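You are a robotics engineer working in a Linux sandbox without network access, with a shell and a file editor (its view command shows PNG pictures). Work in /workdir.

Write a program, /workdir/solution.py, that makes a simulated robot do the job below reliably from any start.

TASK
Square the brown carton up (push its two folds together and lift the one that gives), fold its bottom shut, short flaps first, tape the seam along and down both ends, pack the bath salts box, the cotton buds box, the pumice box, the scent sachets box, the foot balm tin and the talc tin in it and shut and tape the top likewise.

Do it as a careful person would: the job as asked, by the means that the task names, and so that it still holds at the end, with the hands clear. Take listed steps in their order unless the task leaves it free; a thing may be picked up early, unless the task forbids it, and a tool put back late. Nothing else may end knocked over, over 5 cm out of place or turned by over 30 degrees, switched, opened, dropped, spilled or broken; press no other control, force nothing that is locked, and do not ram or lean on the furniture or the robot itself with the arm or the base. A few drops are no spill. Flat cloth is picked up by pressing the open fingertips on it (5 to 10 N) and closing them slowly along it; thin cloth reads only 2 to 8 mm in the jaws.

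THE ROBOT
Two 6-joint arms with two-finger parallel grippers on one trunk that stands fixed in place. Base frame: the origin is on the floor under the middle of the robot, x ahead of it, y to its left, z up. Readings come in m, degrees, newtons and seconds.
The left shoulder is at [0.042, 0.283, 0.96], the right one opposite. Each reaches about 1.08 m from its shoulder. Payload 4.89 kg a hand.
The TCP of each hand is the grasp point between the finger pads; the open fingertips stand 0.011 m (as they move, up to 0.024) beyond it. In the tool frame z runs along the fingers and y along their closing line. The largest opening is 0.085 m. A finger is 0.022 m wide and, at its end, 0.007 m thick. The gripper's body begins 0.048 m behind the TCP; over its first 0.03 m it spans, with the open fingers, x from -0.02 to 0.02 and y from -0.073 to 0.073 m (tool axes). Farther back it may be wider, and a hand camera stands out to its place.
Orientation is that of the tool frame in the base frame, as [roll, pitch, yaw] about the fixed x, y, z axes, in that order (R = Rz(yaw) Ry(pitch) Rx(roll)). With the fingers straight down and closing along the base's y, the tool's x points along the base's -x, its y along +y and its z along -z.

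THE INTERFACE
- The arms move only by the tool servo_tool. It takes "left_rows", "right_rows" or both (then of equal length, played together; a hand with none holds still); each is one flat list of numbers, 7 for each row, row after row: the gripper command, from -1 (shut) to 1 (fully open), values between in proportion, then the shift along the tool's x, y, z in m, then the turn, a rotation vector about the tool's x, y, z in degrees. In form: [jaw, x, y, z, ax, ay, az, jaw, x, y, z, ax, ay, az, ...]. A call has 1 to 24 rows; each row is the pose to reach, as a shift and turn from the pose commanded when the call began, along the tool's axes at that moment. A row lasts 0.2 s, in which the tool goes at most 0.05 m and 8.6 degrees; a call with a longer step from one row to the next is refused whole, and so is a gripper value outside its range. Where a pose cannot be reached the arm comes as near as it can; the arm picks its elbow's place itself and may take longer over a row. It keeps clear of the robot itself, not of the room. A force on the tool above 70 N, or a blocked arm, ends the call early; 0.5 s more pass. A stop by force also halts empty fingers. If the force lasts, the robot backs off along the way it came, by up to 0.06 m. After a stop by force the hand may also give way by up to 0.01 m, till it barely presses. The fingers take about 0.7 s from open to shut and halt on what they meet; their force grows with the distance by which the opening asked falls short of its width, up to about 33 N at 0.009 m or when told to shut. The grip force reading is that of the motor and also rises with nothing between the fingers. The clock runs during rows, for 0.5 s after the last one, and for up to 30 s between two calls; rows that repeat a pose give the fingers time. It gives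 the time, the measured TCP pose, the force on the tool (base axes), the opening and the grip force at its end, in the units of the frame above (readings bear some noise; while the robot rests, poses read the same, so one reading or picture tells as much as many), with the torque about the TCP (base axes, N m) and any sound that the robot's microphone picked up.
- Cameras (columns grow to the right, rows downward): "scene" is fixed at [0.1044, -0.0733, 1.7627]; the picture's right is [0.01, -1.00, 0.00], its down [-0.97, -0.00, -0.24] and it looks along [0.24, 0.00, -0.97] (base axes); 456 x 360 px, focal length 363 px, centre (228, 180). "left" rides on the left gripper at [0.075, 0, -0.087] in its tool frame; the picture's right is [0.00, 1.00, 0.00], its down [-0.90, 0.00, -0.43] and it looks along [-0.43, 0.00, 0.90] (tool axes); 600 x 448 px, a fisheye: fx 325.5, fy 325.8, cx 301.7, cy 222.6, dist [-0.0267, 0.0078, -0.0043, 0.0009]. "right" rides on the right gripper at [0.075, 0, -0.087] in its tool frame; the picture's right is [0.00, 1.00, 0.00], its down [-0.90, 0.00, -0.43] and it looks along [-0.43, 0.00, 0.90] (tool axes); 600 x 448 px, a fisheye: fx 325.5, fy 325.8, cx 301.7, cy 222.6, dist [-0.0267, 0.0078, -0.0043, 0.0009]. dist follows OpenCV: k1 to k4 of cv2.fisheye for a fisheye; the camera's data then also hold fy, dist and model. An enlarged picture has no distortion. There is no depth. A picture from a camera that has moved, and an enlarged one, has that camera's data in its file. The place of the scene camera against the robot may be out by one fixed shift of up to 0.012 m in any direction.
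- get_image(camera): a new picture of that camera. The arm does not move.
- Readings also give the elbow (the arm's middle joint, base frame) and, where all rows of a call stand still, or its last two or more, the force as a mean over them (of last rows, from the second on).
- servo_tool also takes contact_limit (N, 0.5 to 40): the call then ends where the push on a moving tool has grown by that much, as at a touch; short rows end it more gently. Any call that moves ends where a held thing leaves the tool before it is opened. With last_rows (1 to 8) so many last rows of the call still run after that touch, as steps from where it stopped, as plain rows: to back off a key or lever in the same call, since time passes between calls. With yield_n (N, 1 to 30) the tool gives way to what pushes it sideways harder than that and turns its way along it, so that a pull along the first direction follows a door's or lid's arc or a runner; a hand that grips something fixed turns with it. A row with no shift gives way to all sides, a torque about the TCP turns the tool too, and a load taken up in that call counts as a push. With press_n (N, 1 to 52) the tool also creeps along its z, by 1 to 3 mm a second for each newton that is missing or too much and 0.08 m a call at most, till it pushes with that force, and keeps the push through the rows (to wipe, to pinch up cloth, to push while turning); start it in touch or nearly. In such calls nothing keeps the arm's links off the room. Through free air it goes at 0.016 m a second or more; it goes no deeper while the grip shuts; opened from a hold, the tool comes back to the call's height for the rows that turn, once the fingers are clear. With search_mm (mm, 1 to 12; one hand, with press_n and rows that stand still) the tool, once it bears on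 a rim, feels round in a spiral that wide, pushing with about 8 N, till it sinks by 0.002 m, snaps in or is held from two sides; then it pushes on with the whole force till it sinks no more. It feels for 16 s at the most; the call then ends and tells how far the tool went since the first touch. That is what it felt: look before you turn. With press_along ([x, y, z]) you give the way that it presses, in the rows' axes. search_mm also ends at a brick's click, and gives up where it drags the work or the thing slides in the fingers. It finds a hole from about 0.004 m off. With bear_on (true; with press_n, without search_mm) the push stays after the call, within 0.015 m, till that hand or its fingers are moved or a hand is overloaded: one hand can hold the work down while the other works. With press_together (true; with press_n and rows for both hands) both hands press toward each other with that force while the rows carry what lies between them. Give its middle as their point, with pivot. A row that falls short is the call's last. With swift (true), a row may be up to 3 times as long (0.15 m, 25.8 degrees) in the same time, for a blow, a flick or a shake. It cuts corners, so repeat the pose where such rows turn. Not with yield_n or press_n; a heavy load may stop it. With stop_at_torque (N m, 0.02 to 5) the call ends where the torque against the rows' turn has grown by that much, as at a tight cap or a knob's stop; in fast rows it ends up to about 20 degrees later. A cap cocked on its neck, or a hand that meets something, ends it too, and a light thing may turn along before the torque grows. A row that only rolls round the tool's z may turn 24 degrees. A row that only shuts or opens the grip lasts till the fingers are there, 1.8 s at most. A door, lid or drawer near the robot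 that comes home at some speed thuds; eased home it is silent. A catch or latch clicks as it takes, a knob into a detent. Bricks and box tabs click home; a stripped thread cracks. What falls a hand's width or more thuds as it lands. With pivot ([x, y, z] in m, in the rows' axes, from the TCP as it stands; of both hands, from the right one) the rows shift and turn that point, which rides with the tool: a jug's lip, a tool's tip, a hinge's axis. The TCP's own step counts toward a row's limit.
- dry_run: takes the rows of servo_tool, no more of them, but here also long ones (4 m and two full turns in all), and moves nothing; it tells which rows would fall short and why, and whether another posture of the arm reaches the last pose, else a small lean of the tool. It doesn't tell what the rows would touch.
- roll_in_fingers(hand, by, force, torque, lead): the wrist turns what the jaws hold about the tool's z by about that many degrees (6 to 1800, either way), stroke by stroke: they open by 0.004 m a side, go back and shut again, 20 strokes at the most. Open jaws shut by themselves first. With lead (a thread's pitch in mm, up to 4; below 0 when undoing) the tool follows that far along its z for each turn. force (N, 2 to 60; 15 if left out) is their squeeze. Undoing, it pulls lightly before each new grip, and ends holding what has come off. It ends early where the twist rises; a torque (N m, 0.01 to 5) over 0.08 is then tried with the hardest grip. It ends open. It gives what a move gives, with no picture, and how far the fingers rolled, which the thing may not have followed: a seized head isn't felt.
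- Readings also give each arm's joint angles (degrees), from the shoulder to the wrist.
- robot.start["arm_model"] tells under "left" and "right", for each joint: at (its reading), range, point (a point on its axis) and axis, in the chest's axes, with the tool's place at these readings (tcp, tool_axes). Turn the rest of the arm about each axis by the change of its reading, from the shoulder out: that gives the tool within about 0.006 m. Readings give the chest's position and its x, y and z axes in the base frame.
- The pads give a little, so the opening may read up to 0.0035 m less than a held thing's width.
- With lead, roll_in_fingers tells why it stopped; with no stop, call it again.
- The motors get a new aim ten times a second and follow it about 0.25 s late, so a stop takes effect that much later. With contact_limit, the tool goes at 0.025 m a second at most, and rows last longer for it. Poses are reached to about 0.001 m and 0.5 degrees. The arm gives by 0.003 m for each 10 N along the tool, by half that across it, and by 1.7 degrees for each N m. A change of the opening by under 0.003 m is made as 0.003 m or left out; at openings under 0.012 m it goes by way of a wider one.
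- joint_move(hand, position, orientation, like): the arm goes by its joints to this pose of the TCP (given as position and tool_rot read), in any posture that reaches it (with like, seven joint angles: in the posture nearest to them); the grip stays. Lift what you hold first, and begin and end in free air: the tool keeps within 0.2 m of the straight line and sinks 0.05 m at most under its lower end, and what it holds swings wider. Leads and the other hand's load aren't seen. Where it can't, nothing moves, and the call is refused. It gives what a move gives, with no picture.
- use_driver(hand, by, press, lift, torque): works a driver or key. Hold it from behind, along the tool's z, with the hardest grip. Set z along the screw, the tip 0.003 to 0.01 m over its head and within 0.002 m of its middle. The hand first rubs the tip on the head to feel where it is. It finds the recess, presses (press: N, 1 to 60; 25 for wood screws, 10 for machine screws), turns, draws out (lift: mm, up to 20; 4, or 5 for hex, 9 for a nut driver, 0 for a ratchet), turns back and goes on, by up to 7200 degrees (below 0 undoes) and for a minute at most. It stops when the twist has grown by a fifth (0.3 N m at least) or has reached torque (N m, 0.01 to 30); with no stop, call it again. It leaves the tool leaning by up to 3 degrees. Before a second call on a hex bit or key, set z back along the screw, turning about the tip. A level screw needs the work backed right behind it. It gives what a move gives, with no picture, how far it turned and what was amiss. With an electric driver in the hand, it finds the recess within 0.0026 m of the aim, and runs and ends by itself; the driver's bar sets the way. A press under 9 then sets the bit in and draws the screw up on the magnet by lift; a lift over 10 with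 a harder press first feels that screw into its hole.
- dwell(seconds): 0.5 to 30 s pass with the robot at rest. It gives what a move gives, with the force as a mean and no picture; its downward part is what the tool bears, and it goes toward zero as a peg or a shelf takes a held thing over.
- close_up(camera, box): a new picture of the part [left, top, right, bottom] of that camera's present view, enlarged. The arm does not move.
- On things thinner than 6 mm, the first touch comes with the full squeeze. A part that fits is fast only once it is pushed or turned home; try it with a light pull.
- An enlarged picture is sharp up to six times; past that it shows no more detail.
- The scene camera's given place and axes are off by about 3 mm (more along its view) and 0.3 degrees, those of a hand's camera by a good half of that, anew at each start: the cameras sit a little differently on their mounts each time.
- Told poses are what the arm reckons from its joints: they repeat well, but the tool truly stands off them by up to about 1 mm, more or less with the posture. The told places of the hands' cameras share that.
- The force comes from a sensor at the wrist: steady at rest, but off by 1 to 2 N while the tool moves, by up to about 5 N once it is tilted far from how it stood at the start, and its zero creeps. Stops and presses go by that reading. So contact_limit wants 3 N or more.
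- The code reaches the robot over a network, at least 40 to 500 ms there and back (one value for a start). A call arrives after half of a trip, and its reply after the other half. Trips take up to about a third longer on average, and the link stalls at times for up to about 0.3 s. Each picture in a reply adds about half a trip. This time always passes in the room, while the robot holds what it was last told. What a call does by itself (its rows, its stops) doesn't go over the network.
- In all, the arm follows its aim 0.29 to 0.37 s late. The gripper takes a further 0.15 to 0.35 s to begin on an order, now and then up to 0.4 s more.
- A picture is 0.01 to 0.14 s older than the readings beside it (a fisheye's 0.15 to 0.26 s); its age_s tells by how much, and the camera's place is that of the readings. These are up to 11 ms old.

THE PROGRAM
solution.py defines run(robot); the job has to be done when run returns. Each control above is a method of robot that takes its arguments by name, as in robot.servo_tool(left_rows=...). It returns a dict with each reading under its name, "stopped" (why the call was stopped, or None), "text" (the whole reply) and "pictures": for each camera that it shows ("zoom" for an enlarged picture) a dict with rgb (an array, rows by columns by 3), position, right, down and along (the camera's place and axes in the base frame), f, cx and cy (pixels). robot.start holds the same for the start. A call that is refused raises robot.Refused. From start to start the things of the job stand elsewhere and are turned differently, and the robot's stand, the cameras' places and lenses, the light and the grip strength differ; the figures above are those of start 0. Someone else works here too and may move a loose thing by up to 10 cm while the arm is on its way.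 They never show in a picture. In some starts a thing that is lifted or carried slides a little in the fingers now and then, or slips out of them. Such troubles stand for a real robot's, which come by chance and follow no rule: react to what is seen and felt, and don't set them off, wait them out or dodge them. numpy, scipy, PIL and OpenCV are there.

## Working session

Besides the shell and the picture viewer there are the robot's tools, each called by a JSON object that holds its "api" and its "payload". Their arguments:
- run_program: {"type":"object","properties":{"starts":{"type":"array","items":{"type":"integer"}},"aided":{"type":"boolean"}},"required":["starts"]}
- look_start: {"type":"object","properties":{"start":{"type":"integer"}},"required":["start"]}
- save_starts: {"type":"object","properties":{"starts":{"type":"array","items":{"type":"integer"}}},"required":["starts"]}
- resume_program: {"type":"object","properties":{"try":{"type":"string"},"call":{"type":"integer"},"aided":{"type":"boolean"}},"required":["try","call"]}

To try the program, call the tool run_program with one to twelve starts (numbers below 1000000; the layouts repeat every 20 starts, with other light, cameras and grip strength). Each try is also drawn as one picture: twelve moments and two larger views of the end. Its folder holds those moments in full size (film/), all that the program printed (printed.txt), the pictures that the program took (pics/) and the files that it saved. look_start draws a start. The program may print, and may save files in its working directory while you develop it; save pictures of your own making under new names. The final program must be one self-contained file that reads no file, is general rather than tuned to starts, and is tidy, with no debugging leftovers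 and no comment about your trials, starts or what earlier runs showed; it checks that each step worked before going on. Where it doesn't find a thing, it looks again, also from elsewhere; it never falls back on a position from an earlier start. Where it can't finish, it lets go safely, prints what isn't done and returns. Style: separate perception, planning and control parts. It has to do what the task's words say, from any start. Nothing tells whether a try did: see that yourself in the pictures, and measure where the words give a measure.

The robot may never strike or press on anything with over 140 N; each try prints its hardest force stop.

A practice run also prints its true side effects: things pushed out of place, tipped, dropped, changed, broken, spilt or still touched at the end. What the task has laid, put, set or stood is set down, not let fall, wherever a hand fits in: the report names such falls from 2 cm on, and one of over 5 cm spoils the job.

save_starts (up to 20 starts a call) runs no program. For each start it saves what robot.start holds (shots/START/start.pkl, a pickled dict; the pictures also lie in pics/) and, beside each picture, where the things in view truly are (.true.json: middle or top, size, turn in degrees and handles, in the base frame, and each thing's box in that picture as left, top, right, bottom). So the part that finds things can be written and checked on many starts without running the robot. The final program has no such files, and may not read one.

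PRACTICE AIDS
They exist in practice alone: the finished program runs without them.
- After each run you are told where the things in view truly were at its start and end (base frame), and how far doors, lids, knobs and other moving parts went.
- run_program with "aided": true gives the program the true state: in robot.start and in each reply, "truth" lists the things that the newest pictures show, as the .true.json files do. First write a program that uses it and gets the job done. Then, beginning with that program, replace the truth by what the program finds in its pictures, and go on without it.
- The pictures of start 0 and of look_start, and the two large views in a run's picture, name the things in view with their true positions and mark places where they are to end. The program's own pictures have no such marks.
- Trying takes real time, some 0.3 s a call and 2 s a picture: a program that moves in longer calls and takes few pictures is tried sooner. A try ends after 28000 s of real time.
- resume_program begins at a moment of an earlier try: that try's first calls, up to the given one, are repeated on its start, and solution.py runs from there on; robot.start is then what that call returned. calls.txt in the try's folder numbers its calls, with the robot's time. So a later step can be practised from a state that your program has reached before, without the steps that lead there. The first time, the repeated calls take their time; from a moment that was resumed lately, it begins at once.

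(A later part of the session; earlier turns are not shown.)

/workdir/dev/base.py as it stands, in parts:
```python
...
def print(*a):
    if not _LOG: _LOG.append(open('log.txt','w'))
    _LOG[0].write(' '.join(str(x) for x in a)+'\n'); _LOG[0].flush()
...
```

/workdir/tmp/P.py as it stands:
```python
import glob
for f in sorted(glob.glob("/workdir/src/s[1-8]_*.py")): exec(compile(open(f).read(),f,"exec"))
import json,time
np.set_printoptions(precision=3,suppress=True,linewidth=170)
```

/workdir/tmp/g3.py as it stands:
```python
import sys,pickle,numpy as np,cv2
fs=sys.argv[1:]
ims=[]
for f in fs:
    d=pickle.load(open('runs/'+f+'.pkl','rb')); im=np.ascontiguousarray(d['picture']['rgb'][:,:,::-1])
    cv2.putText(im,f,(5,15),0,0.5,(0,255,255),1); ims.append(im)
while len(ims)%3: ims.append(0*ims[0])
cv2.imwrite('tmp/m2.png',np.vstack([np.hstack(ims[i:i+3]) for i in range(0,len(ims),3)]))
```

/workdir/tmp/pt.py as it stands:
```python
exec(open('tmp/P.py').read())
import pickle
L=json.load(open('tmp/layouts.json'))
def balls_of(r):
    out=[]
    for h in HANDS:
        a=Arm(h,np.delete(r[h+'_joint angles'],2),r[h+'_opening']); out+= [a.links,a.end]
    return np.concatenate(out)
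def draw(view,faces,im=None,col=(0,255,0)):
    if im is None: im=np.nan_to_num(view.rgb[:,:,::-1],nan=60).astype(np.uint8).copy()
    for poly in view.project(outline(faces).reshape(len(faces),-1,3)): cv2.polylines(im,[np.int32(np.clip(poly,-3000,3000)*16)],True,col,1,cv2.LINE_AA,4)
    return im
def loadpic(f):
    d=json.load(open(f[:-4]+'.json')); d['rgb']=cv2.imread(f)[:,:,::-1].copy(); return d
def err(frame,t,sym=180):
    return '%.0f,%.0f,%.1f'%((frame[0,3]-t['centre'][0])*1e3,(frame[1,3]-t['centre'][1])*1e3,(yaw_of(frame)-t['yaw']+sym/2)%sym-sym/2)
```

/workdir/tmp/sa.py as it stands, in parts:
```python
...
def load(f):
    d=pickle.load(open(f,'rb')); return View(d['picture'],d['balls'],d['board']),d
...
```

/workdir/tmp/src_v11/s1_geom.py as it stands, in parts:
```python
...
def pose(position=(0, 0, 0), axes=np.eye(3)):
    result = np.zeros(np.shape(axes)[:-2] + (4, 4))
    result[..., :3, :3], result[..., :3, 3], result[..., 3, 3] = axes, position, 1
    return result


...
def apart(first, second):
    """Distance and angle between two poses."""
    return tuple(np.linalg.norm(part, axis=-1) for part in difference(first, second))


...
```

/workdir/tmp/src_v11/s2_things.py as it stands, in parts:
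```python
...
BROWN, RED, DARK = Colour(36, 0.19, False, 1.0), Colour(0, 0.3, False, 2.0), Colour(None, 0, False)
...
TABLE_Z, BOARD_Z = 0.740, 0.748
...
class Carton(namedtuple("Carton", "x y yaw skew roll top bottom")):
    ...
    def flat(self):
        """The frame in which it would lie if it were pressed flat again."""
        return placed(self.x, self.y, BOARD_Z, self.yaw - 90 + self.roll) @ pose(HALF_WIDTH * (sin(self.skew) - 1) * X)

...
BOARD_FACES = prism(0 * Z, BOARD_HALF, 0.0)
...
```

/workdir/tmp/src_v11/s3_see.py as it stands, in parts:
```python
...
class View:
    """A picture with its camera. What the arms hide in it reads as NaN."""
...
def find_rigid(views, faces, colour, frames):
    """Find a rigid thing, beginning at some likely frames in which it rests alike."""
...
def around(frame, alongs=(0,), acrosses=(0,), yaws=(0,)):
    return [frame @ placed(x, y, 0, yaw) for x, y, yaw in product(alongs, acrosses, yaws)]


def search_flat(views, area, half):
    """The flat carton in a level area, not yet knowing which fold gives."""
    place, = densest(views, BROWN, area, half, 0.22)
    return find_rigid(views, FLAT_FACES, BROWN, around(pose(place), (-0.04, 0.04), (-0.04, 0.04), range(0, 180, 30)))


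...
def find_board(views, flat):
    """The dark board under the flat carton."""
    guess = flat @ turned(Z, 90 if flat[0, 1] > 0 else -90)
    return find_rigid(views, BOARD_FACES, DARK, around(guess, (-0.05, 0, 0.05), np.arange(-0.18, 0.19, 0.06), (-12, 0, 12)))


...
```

```bash
cd /workdir && grep -n "" runs/056_start75/log.txt | awk -F'[: ]' '($2>=112 && $2<=165)' | cut -c1-190; python3 tmp/ends.py 056
```

```text
92:112 284 tape/lay_strip/press/go l z985 e1.9 F[ 0.4 -4.2 -5.2] T[-4.6  0.2  0.2] o22.1 g34
93:113 286 tape/lay_strip/press/go l z984 e2.5 F[-0.1 -7.3 -4.6] T[-6.8  1.3  0.5] o22.1 g35
94:114 287 tape/lay_strip/press/go l z992 e1.7 F[ 0.6 -6.2 -6. ] T[-7.2  1.3  0.4] o22.1 g35
95:115 289 tape/lay_strip/press/go l z1016 e1.2 F[ 0.7 -4.9 -5.4] T[-6.9  2.1 -0.9] o22.1 g35
96:116 291 tape/lay_strip/press/go l z1016 e2.5 F[ 0.6 -7.1 -4.2] T[-7.8  2.1 -1.5] o22.1 g34
97:117 293 tape/lay_strip/press/go l z1038 e1.8 F[ 0.6 -5.7 -5.3] T[-7.7  2.9 -0.8] o22.1 g35
98:118 298 tape/lay_strip/go l z1096 e0.8 F[ 2.9 -1.7 -4. ] T[0.  0.8 0.9] o22.1 g35
99:119 300 tape/lay_strip/land/go l z1094 e0.8 F[ 2.9 -1.5 -4.3] T[-0.2  0.4  0.7] o22.1 g35
100:120 301 tape/lay_strip/press/go l z1086 e1.0 F[ 2.  -2.   1.5] T[ 5.4 -2.8  0.7] o22.1 g35
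101:121 304 tape/lay_strip/press/go l z1086 e0.9 F[ 3.  -2.4  1.5] T[ 5.2 -3.2  0.5] o22.1 g34
102:122 306 tape/lay_strip/press/go l z1086 e1.5 F[ 2.4 -1.1 -0.5] T[ 3.7 -2.5 -0.2] o22.1 g35
103:123 307 tape/lay_strip/press/go l z1084 e1.5 F[ 2.6 -1.8  3.8] T[ 7.4 -3.3 -0.7] o22.1 g34
104:124 310 tape/lay_strip/back_off r z988 e11.9 F[0.1 0.6 1.2] T[-1.2  0.  -0.3] o85.0 g0
105:126 316 tape/lay_strip/hold_down r z953 e1.2 F[-1.4  0.2  0.6] T[-0.1 -1.5  0.4] o12.8 g0
106:127 319 tape/lay_strip/hold_down bear z952 F[-4.  -1.6 24.3] T[-1.   0.4  0.8]
107:128 320 tape/lay_strip/press/go l z1084 e1.0 F[ 3.5 -0.6  3. ] T[ 7.3 -3.4 -1.8] o22.1 g35
108:129 323 tape/lay_strip/press/go l z1088 e1.6 F[ 2.2 -1.5  2.9] T[ 6.6 -3.  -0.1] o22.1 g35
109:130 325 tape/lay_strip/press/go l z1092 e1.4 F[ 2.9 -2.   2.5] T[ 5.8 -3.5 -0.1] o22.1 g35
110:131 328 tape/lay_strip/press/go l z1095 e1.7 F[ 2.6 -1.2  2.5] T[ 6.2 -3.4 -0.3] o22.1 g34
111:132 330 tape/lay_strip/press/go l z1098 e1.7 F[ 2.4 -2.2  3.7] T[ 5.7 -2.5  0.2] o22.1 g34
112:133 333 tape/lay_strip/press/go l z1102 e2.0 F[ 1.2 -1.7  3. ] T[ 5.9 -1.9  1.2] o22.1 g35
113:134 335 tape/lay_strip/press/go l z1105 e2.1 F[ 2.9 -2.2  2.5] T[ 4.7 -2.6  0.3] o22.1 g35
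114:135 337 tape/lay_strip/press/go l z1106 e1.4 F[ 3.3 -1.2  0. ] T[ 3.1 -3.7 -1.2] o22.1 g35
115:136 339 tape/lay_strip/press/go l z1105 e2.0 F[ 4.  -2.   1.6] T[ 3.4 -4.6 -1.6] o22.1 g35
116:137 341 tape/lay_strip/go l z1116 e1.1 F[ 2.5 -0.8 -4.6] T[ 0.4 -0.4 -0.2] o22.1 g34
117:138 341 gauge du 0.7 dw -7.3 
118:140 355 tape/lay_strip/go l z1008 e1.2 F[ 3.2 -1.2 -4.7] T[ 2.8 -1.5  0.1] o22.1 g35
119:141 356 tape/lay_strip/land/go l z1009 e1.4 F[ 3.  -1.3 -5.5] T[ 2.4 -2.5  0.5] o22.1 g35
120:142 358 tape/lay_strip/press/go l z1012 e1.2 F[ 3.8  1.1 -5.4] T[ 5.4 -3.2  0.5] o22.1 g35
121:143 359 tape/lay_strip/press/go l z1012 e2.0 F[ 4.3  3.4 -4.8] T[ 6.6 -3.7  0.7] o22.1 g35
122:144 361 tape/lay_strip/press/go l z992 e2.1 F[ 4.   4.6 -4.7] T[ 7.8 -3.3 -0.3] o22.1 g35
123:145 364 tape/lay_strip/press/go l z971 e2.0 F[ 4.   2.6 -4.1] T[ 6.3 -2.3  0.6] o22.1 g35
124:146 369   MSG heard: snap
125:146 369 tape/lay_strip/go l z1125 e1.9 F[ 3.  -0.5 -5.1] T[ 2.1 -1.9 -0.8] o22.1 g35
126:147 372 tape/lay_strip/back_off r z993 e9.3 F[-1.1  0.7  0. ] T[-0.8 -0.5  0.5] o18.1 g0
127:148 372 gauge du 1.1 dw -11.2 
128:150 379   route ok crossing ['left'] [ 0.1  0.  -0.2 -0.2  0.1  0.2  0.2  0.2 -0.3  0.1  0.1 -0.1]
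129:151 381 tape/empty_hands/put_gun_down l z833 e0.5 F[ 0.4  4.3 -3.1] T[-1.1  3.3 -0.3] o22.1 g35
130:152 385 tape/empty_hands/put_gun_down l z778 e0.8 F[ 1.4  0.3 -3.5] T[-0.8  2.5  0.7] o22.1 g35
131:153 386   MSG stopped in row 3 (left hand): the force on the tool changed by as much as was asked; the commanded pose now lies on the row's line, as far along as the tool got
132:153 386 tape/empty_hands/put_gun_down/put_down l z776 e0.0 F[ 0.7  0.3 -2.9] T[-1.2  0.4  0.7] o22.1 g35
133:154 388 empty_hands/put_gun_down/put_down/let_go/grip l z776 e0.1 F[-0.1 -0.2 -0.6] T[ 0.5 -0.5  0.3] o55.6 g0
134:155 390 tape/empty_hands/put_gun_down/put_down l z846 e0.4 F[ 1.3  0.3 -1.1] T[-0.2  1.8 -0.2] o55.6 g0
135:158 394 find_carton sup 0.86 merit 3.51 [400.  133.1] yaw -109.8 skew 0.0 roll -180 [0 0] [90 90] moved [4.3 1.7] |   (0.1s)
136:158 394 find_carton sup 0.79 merit 3.36 [400.  133.2] yaw -109.8 skew 0.0 roll -180 [0 0] [85 48] moved [4.3 1.8] |   (0.0s)
137:161 397 tape_seen [1.0, 1.0, 0.0] (0.0s)
138:164 401 tape_seen [1.0, 1.0, 0.0] (0.0s)
139:164 401 SETBACK <run_path>.Setback: the tape does not cover the seam and both ends ['tape']
```

View /workdir/tmp/m2.png

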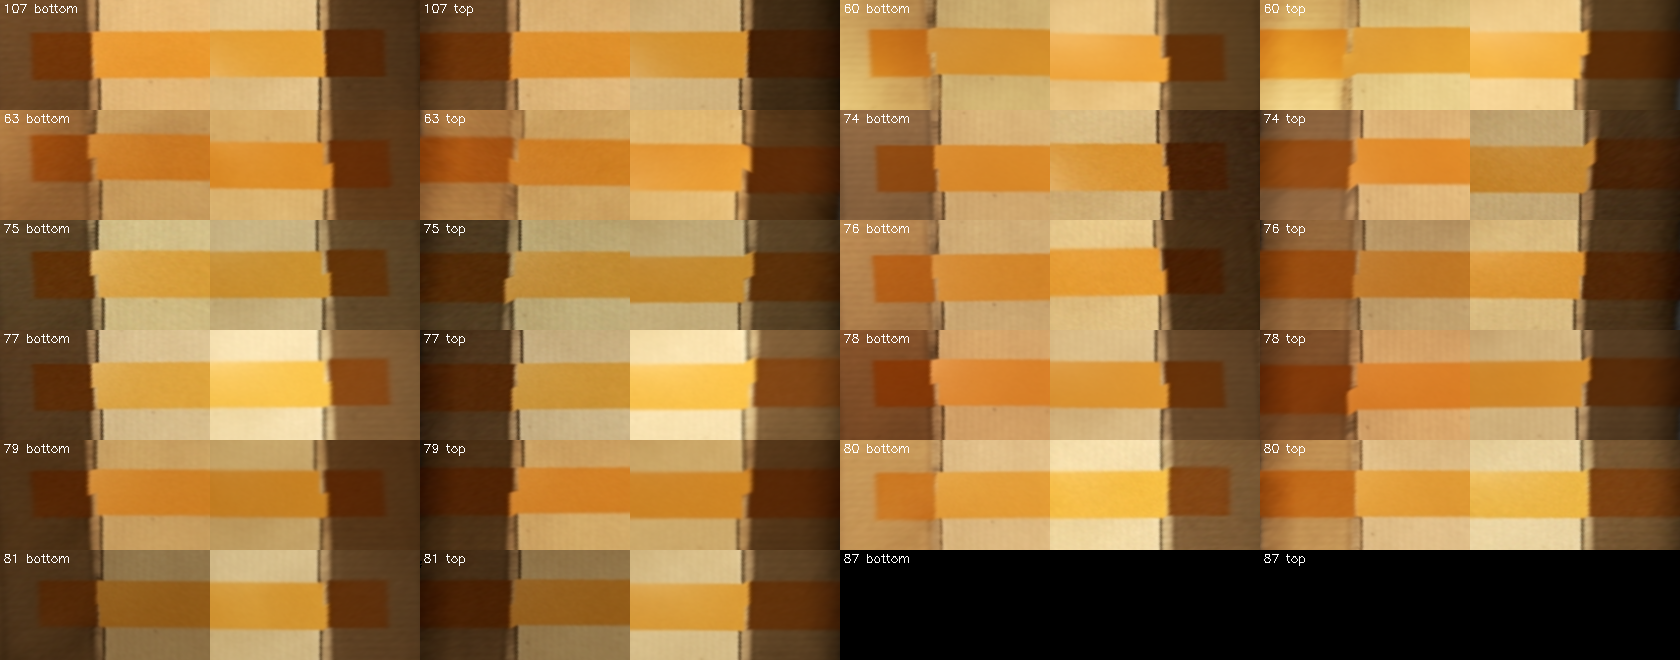

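```bash
cd /workdir && cat tmp/ends.py; grep -n "def tape_seen" -A32 src/s3_see.py
```

```text
import sys,glob,pickle,numpy as np,cv2
exec(''.join(open(f).read() for f in sorted(glob.glob('src/s[1-3]_*.py'))))
# unfolded view (end wall | seam | end wall) of each taped face, from the pictures of the tape check
rows=[]
for d in sorted(glob.glob('runs/%s_start*'%sys.argv[1])):
    vs=[(int(f[-8:-4]),pickle.load(open(f,'rb'))) for f in sorted(glob.glob(d+'/v*.pkl'))]
    groups={}
    for n,v in vs:
        if 'taped' in v['who']: groups.setdefault(len(v['packed'])>0,[]).append(v)
    tiles=[]
    for top in (False,True):
        g=groups.get(top,[])[-2:]; tile=np.zeros((110,420,3),np.uint8)
        if g:
            c=Carton(*g[0]['carton']); m=c.mouth()
            s,y=np.meshgrid(np.linspace(-.21,.21,420),np.linspace(-.055,.055,110))
            e=HALF_LENGTH+CARD; P=np.stack([np.clip(s,-e,e),y,CARD-np.maximum(np.abs(s)-e,0)],-1)
            for v in g:
                view=View(v['picture']); side=np.sign((view.origin-m[:3,3])@m[:3,0])
                col=np.nan_to_num(view.colours(apply(m,P))); k=(s*side>=0); tile[k]=np.clip(col[k],0,255)[:,::-1]
        cv2.putText(tile,d[-8:].split('t')[-1]+(' top' if top else ' bottom'),(3,12),0,0.4,(255,255,255),1); tiles.append(tile)
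    rows.append(np.hstack(tiles))
while len(rows)%2: rows.append(0*rows[0])
cv2.imwrite('tmp/m2.png',np.vstack([np.hstack(rows[i:i+2]) for i in range(0,len(rows),2)]))
283:def tape_seen(views, carton):
284-    """The shares of the seam and of the upper parts of both end walls whose colour shows tape."""
285-    def shows(view, point, normal):
286-        line = apply(carton.mouth(), point + np.outer((-0.01, -0.006, 0.006, 0.01, -0.05, -0.045, 0.045, 0.05), Y))
287-        middle, sides = np.median(chroma(view.colours(line)).reshape(2, 4, 2), 1)
288-        return unit(view.origin - line[0]) @ carton.mouth()[:3, :3] @ normal > 0.25 and np.linalg.norm(middle - sides) > 0.03
289-
290-    parts = [(np.linspace((-0.1, 0, CARD), (0.1, 0, CARD), 11), Z)]
291-    parts += [(end * (HALF_LENGTH + CARD) - np.outer(np.linspace(0.01, 0.04, 6), Z), end) for end in (X, -X)]
292-    return [np.mean([any(shows(view, point, normal) for view in views) for point in points]) for points, normal in parts]
293-
294-
295-def find_carton(views, carton, wide=False):
296-    """The opened carton near where it is thought to be; its skew is sought while no flap holds it."""
297-    count = 3 if any(carton.top + carton.bottom) else 4
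298-
299-    def carton_at(values):
300-        return Carton(*values, *carton[count:])
301-
302-    shifts = product((-0.1, -0.05, 0, 0.05, 0.1), (-0.1, -0.05, 0, 0.05, 0.1), (-15, 15)) if wide else [(0, 0, 0)] * 2
303-    starts = [np.add(carton[:count], (*shift, 0)[:count]) for shift in shifts]
304-    found = best_fit(views, lambda values: carton_at(values).faces(), starts, BROWN)
305-    return found._replace(thing=carton_at(found.thing))
306-
307-
```

```bash
cd /workdir && ls runs/056_start75/v01[5-6]*.pkl runs/056_start75/v024*.pkl | tr '\n' ' '; python3 tmp/g3.py 056_start75/v0157 056_start75/v0160 056_start75/v0161 056_start75/v0158 056_start75/v0163 056_start75/v0164
```

```text
runs/056_start75/v0157.pkl runs/056_start75/v0158.pkl runs/056_start75/v0160.pkl runs/056_start75/v0161.pkl runs/056_start75/v0163.pkl runs/056_start75/v0164.pkl runs/056_start75/v0166.pkl runs/056_start75/v0167.pkl runs/056_start75/v0169.pkl runs/056_start75/v0244.pkl runs/056_start75/v0245.pkl runs/056_start75/v0247.pkl runs/056_start75/v0248.pkl 
```

View /workdir/tmp/m2.png

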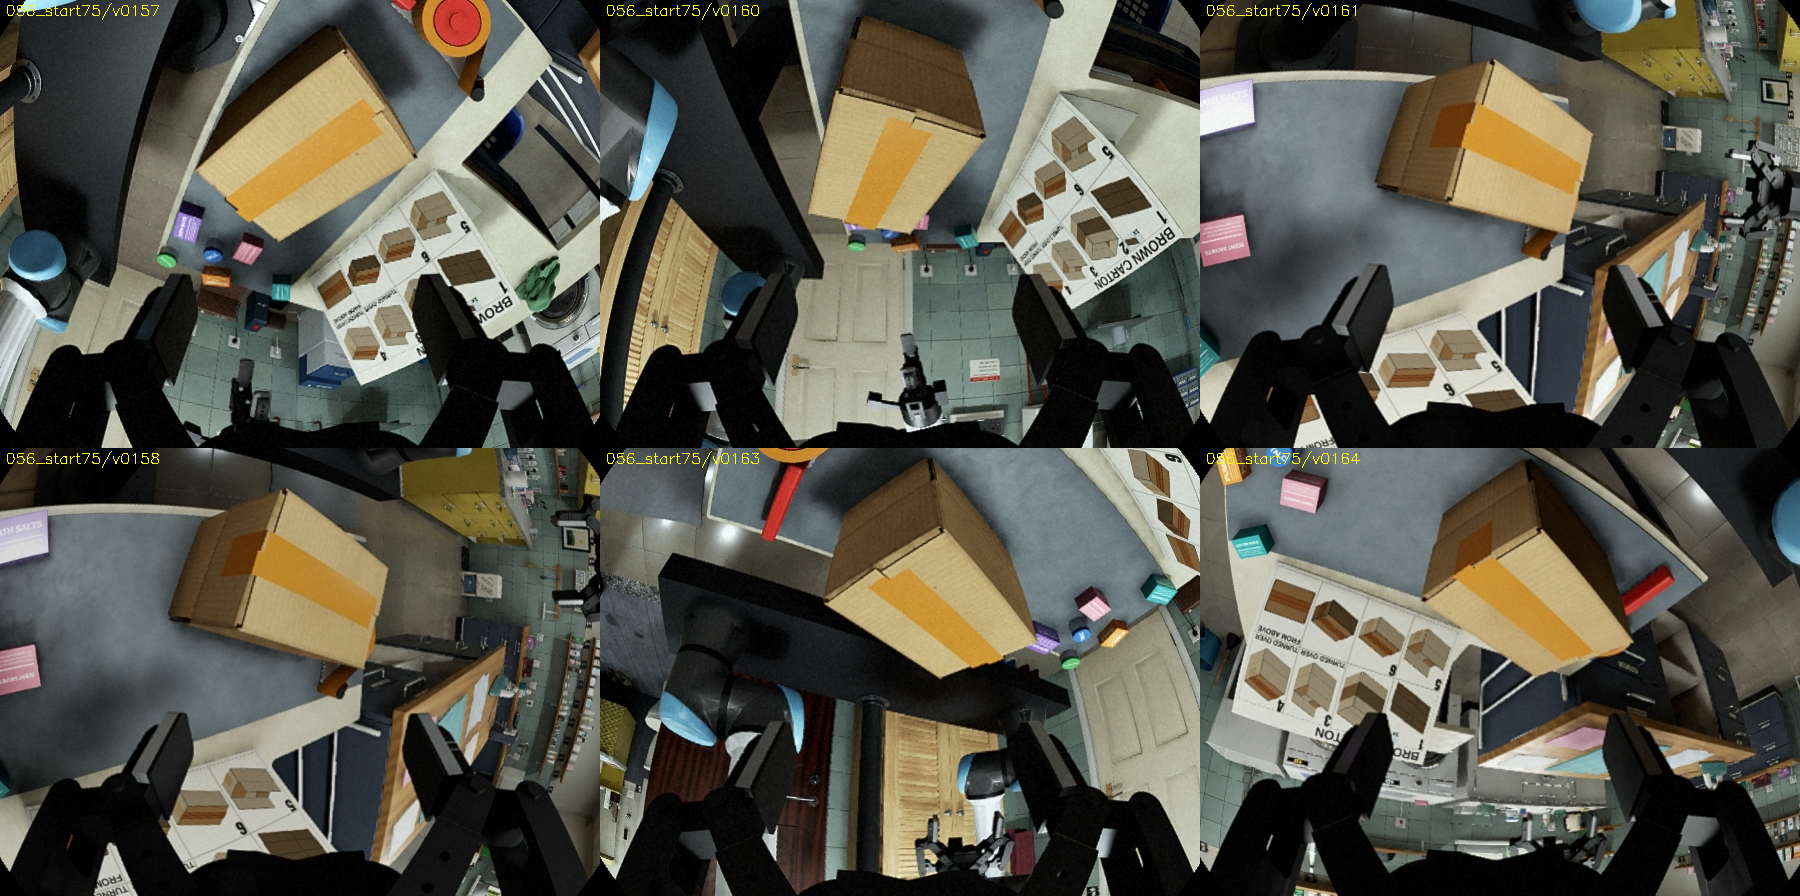

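```bash
cd /workdir && sed -n 80,282p src/s3_see.py; ./build.py final; python3 -m pyflakes solution.py 2>&1 | head; awk '{print length}' solution.py | sort -n | tail -3; awk 'length>130' solution.py | wc -l; awk 'length>120' solution.py | wc -l
```

```text
            self.cache[colour] = np.float32(np.clip(value, 0, 1))
        return self.cache[colour]

    def edges(self, points, colour, reach):
        """Seek the thing's edge across the outline of a model, given as points round each face.

        Gives which points were used, their normals in metres for each pixel, and the gaps (NaN: no edge).
        """
        pixels = self.project(points)
        normals = unit(np.gradient(pixels, axis=2)[..., ::-1] * (1, -1) + 1e-9).reshape(-1, 2)
        pixels, mask = pixels.reshape(-1, 2), np.float32(self.cover(points.reshape(len(points), -1, 3)))
        sides = sample(mask, pixels - 2.5 * normals) - sample(mask, pixels + 2.5 * normals)
        image = self.likeness(colour)
        used = np.flatnonzero((np.abs(np.nan_to_num(sides)) > 0.9) & np.isfinite(sample(image, pixels)))
        if not len(used):
            return used, np.zeros((0, 2)), np.zeros(0)
        normals = normals[used] * np.sign(sides[used])[:, None]
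        scale = np.linalg.norm(points.reshape(-1, 3)[used] - self.origin, axis=-1)[:, None] / self.focal[0]
        shares = np.linspace(-1, 1, 41)
        places = pixels[used, None] + (shares * reach / scale)[..., None] * normals[:, None]
        width = (np.maximum(1.5, reach / scale / 20) * normals)[:, None]
        drops = np.max([np.nan_to_num(sample(each, places - width) - sample(each, places + width))
                        for each in (image, self.likeness(colour._replace(glossy=False)))], 0)
        best = np.argmax(drops * (1 - 0.4 * np.abs(shares)), -1)
        strong = drops[np.arange(len(used)), best] > 0.2
        return used, normals * scale, np.where(strong, shares[best] * reach, np.nan)


def chroma(rgb):
    return rgb @ CHROMA / (rgb.sum(-1, keepdims=True) + 12)


def sample(image, pixels):
    places = np.float32(pixels).reshape(-1, pixels.shape[-2], 2)
    values = cv2.remap(image, places, None, cv2.INTER_LINEAR, borderValue=(np.nan,) * 3)
    return values.reshape(pixels.shape[:-1] + image.shape[2:])


def grid(half, step):
    """Points on a level rectangle round the origin."""
    xs, ys = np.meshgrid(np.arange(-half[0], half[0] + 1e-6, step), np.arange(-half[1], half[1] + 1e-6, step), indexing="ij")
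    return np.stack([xs, ys, 0 * xs], -1)


def fit(views, faces_at, values, colour, reaches):
    """Move a model onto the edges in some pictures. Its values are x, y and any number of angles."""
    values = np.array(values, float)
    steps = np.diag([0.001, 0.001] + [0.5] * (len(values) - 2))
    for reach in reaches:
        points = outline(faces_at(values))
        nudged = np.array([outline(faces_at(values + step)).reshape(-1, 3) for step in steps])
        lengths = np.linalg.norm(np.gradient(points, axis=2), axis=-1).ravel()
        parts = []
        for view in views:
            used, normals, gaps = view.edges(points, colour, reach)
            motion = view.project(nudged[:, used]) - view.project(points.reshape(-1, 3)[used])
            parts.append(np.column_stack([lengths[used], gaps, (motion * normals).sum(-1).T]))
        parts = np.concatenate(parts)
        in_view, parts = parts[:, 0].sum(), parts[np.isfinite(parts[:, 1])]
        weights, gaps, slopes = parts[:, 0], parts[:, 1], parts[:, 2:]
        change, left = np.zeros(len(values)), 0 * gaps
        for _ in range(4):
            weighted = slopes * (weights / (1 + (4 * left / reach) ** 2))[:, None]
            change = np.linalg.solve(weighted.T @ slopes + 2e-9 * np.eye(len(values)), weighted.T @ gaps)
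            left = gaps - slopes @ change
        values += change @ steps
    met = weights[np.abs(left) < 0.0018 + 0.3 * reach].sum()
    return Found(values, met / (in_view + 0.03), met - (in_view - met) / 2)


def best_fit(views, faces_at, starts, colour):
    """Fit roughly from each of the starts, then finely from the best of them."""
    if len(starts) > 1:
        reaches = np.minimum(COARSE, np.linalg.norm(np.ptp(faces_at(starts[0]), axis=(0, 1))) / 6)
        rough = sorted((fit(views, faces_at, start, colour, reaches) for start in starts), key=lambda found: -found.merit)
        starts = [found.thing for found in rough[:4]]
    return max((fit(views, faces_at, start, colour, FINE) for start in starts), key=lambda found: found.merit)


def find_rigid(views, faces, colour, frames):
    """Find a rigid thing, beginning at some likely frames in which it rests alike."""
    rest = np.linalg.inv(placed(*frames[0][:2, 3], 0, yaw_of(frames[0]))) @ frames[0]

    def frame_at(values):
        return placed(values[0], values[1], 0, values[2]) @ rest

    starts = [(*frame[:2, 3], yaw_of(frame @ np.linalg.inv(rest))) for frame in frames]
    found = best_fit(views, lambda values: apply(frame_at(values), faces), starts, colour)
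    return found._replace(thing=frame_at(found.thing))


def densest(views, colour, area, half, size, count=1):
    """The places in a level area where the pictures show most of a colour over a patch of some size."""
    points = apply(area, grid(half, size / 12))
    seen = np.array([sample(view.likeness(colour._replace(glossy=False)), view.project(points)) for view in views])
    steepness = np.isfinite(seen) * np.array([unit(view.origin - points)[..., 2] ** 4 for view in views])
    share = np.nansum(seen * steepness, 0) / (steepness.sum(0) + 0.1)
    share, places = cv2.blur(np.float32(share), (12, 12), borderType=cv2.BORDER_CONSTANT), []
    for _ in range(count):
        places.append(points[np.unravel_index(np.argmax(share), share.shape)])
        share[np.linalg.norm(points - places[-1], axis=-1) < size / 2] = 0
    return places


def around(frame, alongs=(0,), acrosses=(0,), yaws=(0,)):
    return [frame @ placed(x, y, 0, yaw) for x, y, yaw in product(alongs, acrosses, yaws)]


def search_flat(views, area, half):
    """The flat carton in a level area, not yet knowing which fold gives."""
    place, = densest(views, BROWN, area, half, 0.22)
    return find_rigid(views, FLAT_FACES, BROWN, around(pose(place), (-0.04, 0.04), (-0.04, 0.04), range(0, 180, 30)))


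def giving_fold_ahead(views, flat):
    """Turn the flat carton's frame so that the slots between the upper flaps lie at its +x."""
    def darkness(x):
        points = [[(x + shift, side * y, 3 * CARD) for y in np.linspace(0.062, 0.118, 12)]
                  for shift in np.linspace(-0.012, 0.012, 25) for side in (1, -1)]
        lines = np.array([np.nan_to_num(view.colours(apply(flat, points)).mean(-1), nan=np.inf) for view in views])
        lines = np.median(lines, -1).reshape(len(views), -1, 2)
        usual = np.median(lines, 1)
        return np.sum(1 - lines.min(1)[np.isfinite(usual)] / usual[np.isfinite(usual)])

    slot = HALF_LENGTH - HALF_WIDTH
    return flat if darkness(slot) >= darkness(-slot) else flat @ turned(Z, 180)


def find_board(views, flat):
    """The dark board under the flat carton."""
    guess = flat @ turned(Z, 90 if flat[0, 1] > 0 else -90)
    return find_rigid(views, BOARD_FACES, DARK, around(guess, (-0.05, 0, 0.05), np.arange(-0.18, 0.19, 0.06), (-12, 0, 12)))


def search_resting(views, board, name, rest):
    """The gun or a good in one of its resting poses, on the board or on the table just beside it."""
    faces, colour = rigid_faces(name, rest), RIGID[name].colour
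    if name == GUN:
        marks, yaws = [(HANDLE, 0.04, 3)] + [(GUN_ROLL + 0.026 * Z, 0.055, 1)] * int(upright(rest)), range(0, 360, 20)
    else:
        marks = [(GOODS[name].size[2] * Z, GOODS[name].size[1], 4)]
        yaws = range(0, 180 if upright(rest) else 360, 180 if upright(rest) and GOODS[name].round else 30)
    frames = []
    for point, size, count in marks:
        mark = apply(rest, [point])[0]
        places = densest(views, colour, board @ pose((0.025, 0, mark[2])), BOARD_HALF + (0.09 if name == GUN else 0.04), size, count)
        frames += [placed(*place, yaw) @ pose(-mark) @ rest for place in places for yaw in yaws]
    found = find_rigid(views, faces, colour, frames)
    if (np.abs(np.linalg.inv(board) @ found.thing)[:2, 3] < BOARD_HALF + 0.012).all():
        return found
    return find_rigid(views, faces, colour, [pose((TABLE_Z - BOARD_Z) * Z) @ found.thing])


def search(views, board, name, fallen=False):
    """A rigid thing, wherever it lies; with fallen, in any of its resting poses."""
    if name == FLAT:
        return search_flat(views, board, BOARD_HALF)
    found = search_resting(views, board, name, RIGID[name].rests[0])
    others = [search_resting(views, board, name, rest) for rest in RIGID[name].rests[1:] if fallen and found.support < CERTAIN]
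    return max([found] + others, key=lambda each: each.merit * (1.15 if each is found else 1))


class Gauge:
    """Tells from the left hand's pictures of its handle how the held gun has slid since the first of them."""

    PLACES = np.array([-0.045, -0.06, -0.075, -0.09])      # where the handle's width is read, from the grip
    TOP = GUN_GRIP + 0.013 * Z     # below the rounding of its edges

    def __init__(self, view, gun):
        self.gun = np.linalg.inv(pose(view.origin, view.axes)) @ gun
        self.first = self.readings(view, 0.025, 0.02)

    def colours(self, view, points):
        return np.moveaxis(view.colours(apply(pose(view.origin, view.axes) @ self.gun, self.TOP + points)), -1, 0)

    def border(self, view, start, across, steps, inside, weights=1.0):
        lines = start + steps[:, None] * across + np.linspace(-0.007, 0.007, 15)[:, None, None] * np.cross(Z, across)
        signal = inside(*self.colours(view, lines))
        drop = np.maximum(np.nan_to_num(signal[:, :-16] - signal[:, 16:]), 0).mean(0) * weights
        return np.average(steps[8:-8], weights=np.maximum(drop, 1e-3) ** 6)

    def readings(self, view, likely, spread):
        """Where the handle seems to end, and how near to the camera it seems at some places."""
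        along, across = np.arange(0.008, 0.04, 0.00005), np.arange(0.006, 0.016, 0.00005)
        end = self.border(view, 0 * X, X, along, lambda r, g, b: 0.8 * np.log(b + 6) - np.log(g + 6),
                          1 / (1 + ((along[8:-8] - likely) / spread) ** 2))
        widths = [sum(self.border(view, x * X, side, across, lambda r, g, b: np.maximum(r - 1.15 * g, 0)) for side in (Y, -Y))
                  for x in self.PLACES]
        return np.append(end, np.log(widths) * (np.linalg.inv(self.gun)[2, 3] - 0.008))

    def slide(self, view):
        """The likeliest slide and turn of the gun between the pads."""
        red, green, _ = self.colours(view, np.arange(-0.02, -0.09, -0.001)[:, None] * X + np.outer((-0.005, 0, 0.005), Y)[:, None])
        gone = 0.001 * (red < 1.3 * green + 3).all(0).sum()
        if gone > 0.008:
            return pose((0.02 + gone) * X)
        change = self.readings(view, self.first[0], 0.007) - self.first
        effects = np.vstack([(1, 1.3, 0.03), np.column_stack([0 * self.PLACES, 1 + 0 * self.PLACES, self.PLACES]), np.eye(3)])
        spreads = np.array([0.001] + [0.002] * len(self.PLACES) + [0.0015, 0.0015, 0.08])
        along, rise, slope = np.linalg.lstsq(effects / spreads[:, None], np.append(change, (0, 0, 0)) / spreads, rcond=None)[0]
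        return pose(GUN_GRIP + (along, 0, rise)) @ turned(Y, -np.degrees(slope)) @ pose(-GUN_GRIP)


python3.13: No module named pyflakes
141
141
141
21
73
```

```bash
cd /workdir && grep -n "" runs/056_start76/log.txt | awk -F'[: ]' '($2>=203 && $2<=226)' | cut -c1-190; sed -n 90,140p dev/wrap.py
```

```text
168:203 525 find_carton sup 0.80 merit 3.25 [493.7 236.3] yaw -110.7 skew 0.0 roll 0 [0 0] [90 90] moved [-2.2  1.7] |   (0.0s)
169:203 525 find_carton sup 0.48 merit 0.88 [463.4 224.7] yaw -110.0 skew 0.0 roll -90 [0 0] [90 90] moved [-32.1  66.8] |   (0.0s)
170:203 525 === STEP 8
171:203 525 plan_packing bath salts box ['right'] room 10 lean 24 (0.1s)
172:208 542 near sup 0.89 bath salts box [ 662.6 -174.9] 89.9
173:209 544 pack_one/take_good r z819 e0.7 F[ 1.5 -0.5  0.1] T[ 0.7  2.1 -0.7] o69.9 g0
174:210 546   MSG stopped in row 6 (right hand): the force on the tool changed by as much as was asked; the commanded pose now lies on the row's line, as far along as the tool got
175:210 546 pack_one/take_good r z803 e0.0 F[ 1.2 -0.2  1.3] T[ 0.5  1.6 -0.9] o70.3 g0
176:210 546 SETBACK <run_path>.Setback: something is in the way at the bath salts box ['pack_one', 'take_good']
177:213 549 find_carton sup 0.82 merit 3.61 [496.2 234.5] yaw -109.1 skew 0.0 roll 0 [0 0] [90 90] moved [ 2.6 -1.8] |   (0.0s)
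178:219 558 near sup 0.33 bath salts box [ 668.6 -189.3] 89.8
179:223 566 near sup 0.27 bath salts box [ 666.9 -186.4] 90.0
180:223 566 search sup 0.86 merit 1.06 up 1.00 bath salts box [ 686.3 -186.7] 90.6 (0.2s)
181:223 566 near sup 0.93 cotton buds box [685.  -76.2] 107.3
182:223 566 near sup 0.91 pumice box [ 560.8 -174.6] 89.7
183:223 566 near sup 0.90 scent sachets box [589.3 -64.2] -9.3
184:223 566 near sup 0.94 foot balm tin [ 460.5 -213.9] -5.2
185:223 566 near sup 0.90 talc tin [507. -82.] -0.9
186:223 566 near sup 0.94 tape gun [558.1 516.9] -2.3
187:223 566 plan_packing bath salts box ['right'] room 10 lean 24 (0.1s)
188:225 574 near sup 0.94 bath salts box [ 688.7 -188.6] 89.8
189:226 575 pack_one/take_good r z820 e1.1 F[ 1.3 -0.4  0.6] T[ 0.8  1.9 -0.8] o70.3 g0
    old = dict(self.frames); _review(self, views)
    for n, f in self.frames.items():
        if f is not old[n]: log("REVIEW moved by", mm(f[:2, 3] - old[n][:2, 3]), described(n, f))
Scene.review = review
_clear = Job.get_clear
def get_clear(self):
    log("SETBACK", traceback.format_exc().splitlines()[-1], [f.name for f in traceback.extract_tb(sys.exc_info()[2])][1:])
    if HALT: raise SystemExit
    _clear(self)
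Job.get_clear = get_clear
_attempt = Job.attempt
def attempt(self, step, n=[-1]):
    n[0] += 1; sc = self.scene
    _, FIRST, STATE = min(STATES, key=lambda s: abs(s[0] - self.rig.robot.start["time_s"]))
    if n[0] < FIRST: return None
    if n[0] == FIRST and STATE:
        sc.board, sc.frames, c, _, g, self.packed, Spy.calls = pickle.loads(base64.b64decode(STATE))
        sc.camera_error = g[1] * np.ones(3) * (np.ndim(g[1]) > 0)
        sc.carton = Carton(*c) if c else None; sc.places = dict(sc.frames)
        self.gun_grip = g[0]; self.homes = g[2] if isinstance(g[2], dict) else {} if g[2] is None else {GUN: g[2]}
        if len(g) > 3: sc.places = g[3]
        if sc.carton: sc.locate_carton()
    if self.gun_grip is not None: pickle.dump((sc.board, sc.frames, tuple(sc.carton) if sc.carton else None, None, (self.gun_grip, sc.camera_error, self.homes, sc.places), self.packed, Spy.calls), open("state%d.pkl" % n[0], "wb"))
    log("=== STEP", n[0])
    if n[0] > LAST: raise SystemExit
    return _attempt(self, step)
Job.attempt = attempt
def run(robot):
    global _job
    _job = Job(Spy(robot))
    try: _job.run()
    except SystemExit: log("halted")
    except Exception: log(traceback.format_exc()); raise
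```

```bash
cd /workdir && cat > tmp/sv.py <<'E'
exec(open('tmp/pt.py').read())
import glob,sys
for d in sorted(glob.glob('runs/05[0456]_start*'))[int(sys.argv[1])::2]:
    fs=sorted(glob.glob(d+'/v*.pkl'))[:5]; D=[pickle.load(open(f,'rb')) for f in fs]
    if D[0]['board'] is not None: continue
    o=View(D[0]['picture'],D[0]['balls']); flat=search_flat([o],pose((0.6,0.1,BOARD_Z)),(0.45,0.65)); b=find_board([o],flat.thing)
    views=[View(x['picture'],x['balls'],b.thing) for x in D[1:]]
    b2=find_rigid(views, BOARD_FACES, DARK, around(b.thing, acrosses=(-0.08, -0.04, 0, 0.04, 0.08)))
    print(d[5:],int(d.split('start')[1])%20,'flat %.2f %.2f board %.2f %.2f  fine %.2f %.2f shift %.0f'%(flat.support,flat.merit,b.support,b.merit,b2.support,b2.merit,1e3*apart(b.thing,b2.thing)[0]),flush=True)
E
export OMP_NUM_THREADS=1 OPENBLAS_NUM_THREADS=1; (python3 tmp/sv.py 0 > tmp/f1.txt & python3 tmp/sv.py 1 > tmp/f2.txt; wait); cat tmp/f1.txt tmp/f2.txt | sort -k2n
```

```text
054_start40 0 flat 0.98 4.01 board 0.92 7.09  fine 0.49 5.45 shift 14
056_start60 0 flat 0.98 3.95 board 0.82 5.06  fine 0.69 12.88 shift 12
056_start80 0 flat 0.97 3.91 board 0.88 4.91  fine 0.71 13.57 shift 3
054_start61 1 flat 0.96 3.89 board 0.94 7.34  fine 0.62 10.44 shift 16
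056_start81 1 flat 0.94 3.74 board 0.95 7.50  fine 0.57 8.67 shift 11
054_start42 2 flat 0.98 3.90 board 0.90 5.45  fine 0.48 4.01 shift 6
055_start62 2 flat 0.99 4.04 board 0.89 6.16  fine 0.72 10.41 shift 12
050_start43 3 flat 0.89 3.39 board 0.91 5.45  fine 0.66 11.45 shift 12
054_start63 3 flat 0.88 3.42 board 0.91 7.00  fine 0.70 13.09 shift 20
055_start63 3 flat 0.88 3.42 board 0.91 7.00  fine 0.67 12.10 shift 20
056_start63 3 flat 0.92 3.59 board 0.90 6.83  fine 0.69 12.89 shift 20
050_start44 4 flat 0.96 3.76 board 0.92 7.20  fine 0.65 10.71 shift 12
054_start64 4 flat 0.87 3.26 board 0.92 7.10  fine 0.59 8.55 shift 13
050_start45 5 flat 0.95 3.73 board 0.89 6.12  fine 0.65 11.54 shift 7
055_start65 5 flat 0.97 3.98 board 0.87 6.51  fine 0.70 13.17 shift 5
050_start46 6 flat 0.97 4.02 board 0.79 5.54  fine 0.63 7.78 shift 9
054_start66 6 flat 0.96 3.67 board 0.87 6.27  fine 0.72 10.23 shift 7
050_start47 7 flat 0.99 4.07 board 0.90 6.09  fine 0.82 16.27 shift 13
054_start67 7 flat 0.97 3.89 board 0.94 6.36  fine 0.58 8.08 shift 11
055_start67 7 flat 0.96 3.84 board 0.94 6.36  fine 0.58 7.88 shift 11
055_start87 7 flat 0.96 3.87 board 0.90 5.70  fine 0.75 11.95 shift 13
056_start107 7 flat 0.99 4.08 board 0.94 7.32  fine 0.78 14.30 shift 15
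056_start87 7 flat 0.99 4.08 board 0.90 5.70  fine 0.72 11.36 shift 13
054_start48 8 flat 0.98 4.04 board 0.79 5.62  fine 0.58 8.92 shift 11
055_start68 8 flat 0.96 3.81 board 0.97 7.75  fine 0.73 14.59 shift 5
050_start49 9 flat 0.97 3.93 board 0.91 6.99  fine 0.65 11.36 shift 1
055_start69 9 flat 0.98 3.95 board 0.91 6.89  fine 0.69 12.90 shift 11
050_start50 10 flat 0.96 3.89 board 0.86 6.44  fine 0.74 10.65 shift 19
055_start70 10 flat 0.98 4.00 board 0.85 5.96  fine 0.78 12.01 shift 5
050_start51 11 flat 0.91 3.52 board 0.85 5.75  fine 0.64 11.20 shift 5
055_start71 11 flat 0.95 3.83 board 0.88 6.61  fine 0.67 12.56 shift 6
050_start52 12 flat 0.94 3.51 board 0.91 5.69  fine 0.74 12.60 shift 11
055_start72 12 flat 0.94 3.26 board 0.93 5.12  fine 0.66 10.05 shift 11
054_start53 13 flat 0.98 4.00 board 0.61 2.99  fine 0.42 2.71 shift 12
055_start73 13 flat 0.99 4.07 board 0.59 3.04  fine 0.40 2.36 shift 15
054_start54 14 flat 0.99 3.74 board 0.97 6.95  fine 0.68 9.36 shift 5
055_start54 14 flat 0.99 3.76 board 0.97 6.95  fine 0.69 9.51 shift 5
056_start74 14 flat 0.98 3.95 board 1.00 6.62  fine 0.75 11.14 shift 17
050_start55 15 flat 0.88 3.36 board 0.75 5.07  fine 0.65 11.60 shift 14
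056_start75 15 flat 0.96 3.75 board 0.93 5.56  fine 0.66 12.01 shift 7
054_start56 16 flat 0.91 3.57 board 0.98 6.56  fine 0.76 14.07 shift 6
056_start76 16 flat 0.99 3.93 board 0.94 5.20  fine 0.63 9.10 shift 14
054_start57 17 flat 0.85 1.48 board 0.81 3.07  fine 0.40 2.28 shift 18
056_start77 17 flat 0.96 3.93 board 0.65 3.87  fine 0.46 4.31 shift 5
050_start58 18 flat 0.94 3.72 board 0.75 5.14  fine 0.46 4.31 shift 19
056_start78 18 flat 0.98 4.03 board 0.69 4.40  fine 0.50 5.79 shift 19
050_start59 19 flat 0.97 3.66 board 1.00 7.22  fine 0.66 11.37 shift 10
056_start79 19 flat 0.96 3.84 board 0.95 6.04  fine 0.62 9.82 shift 12
```

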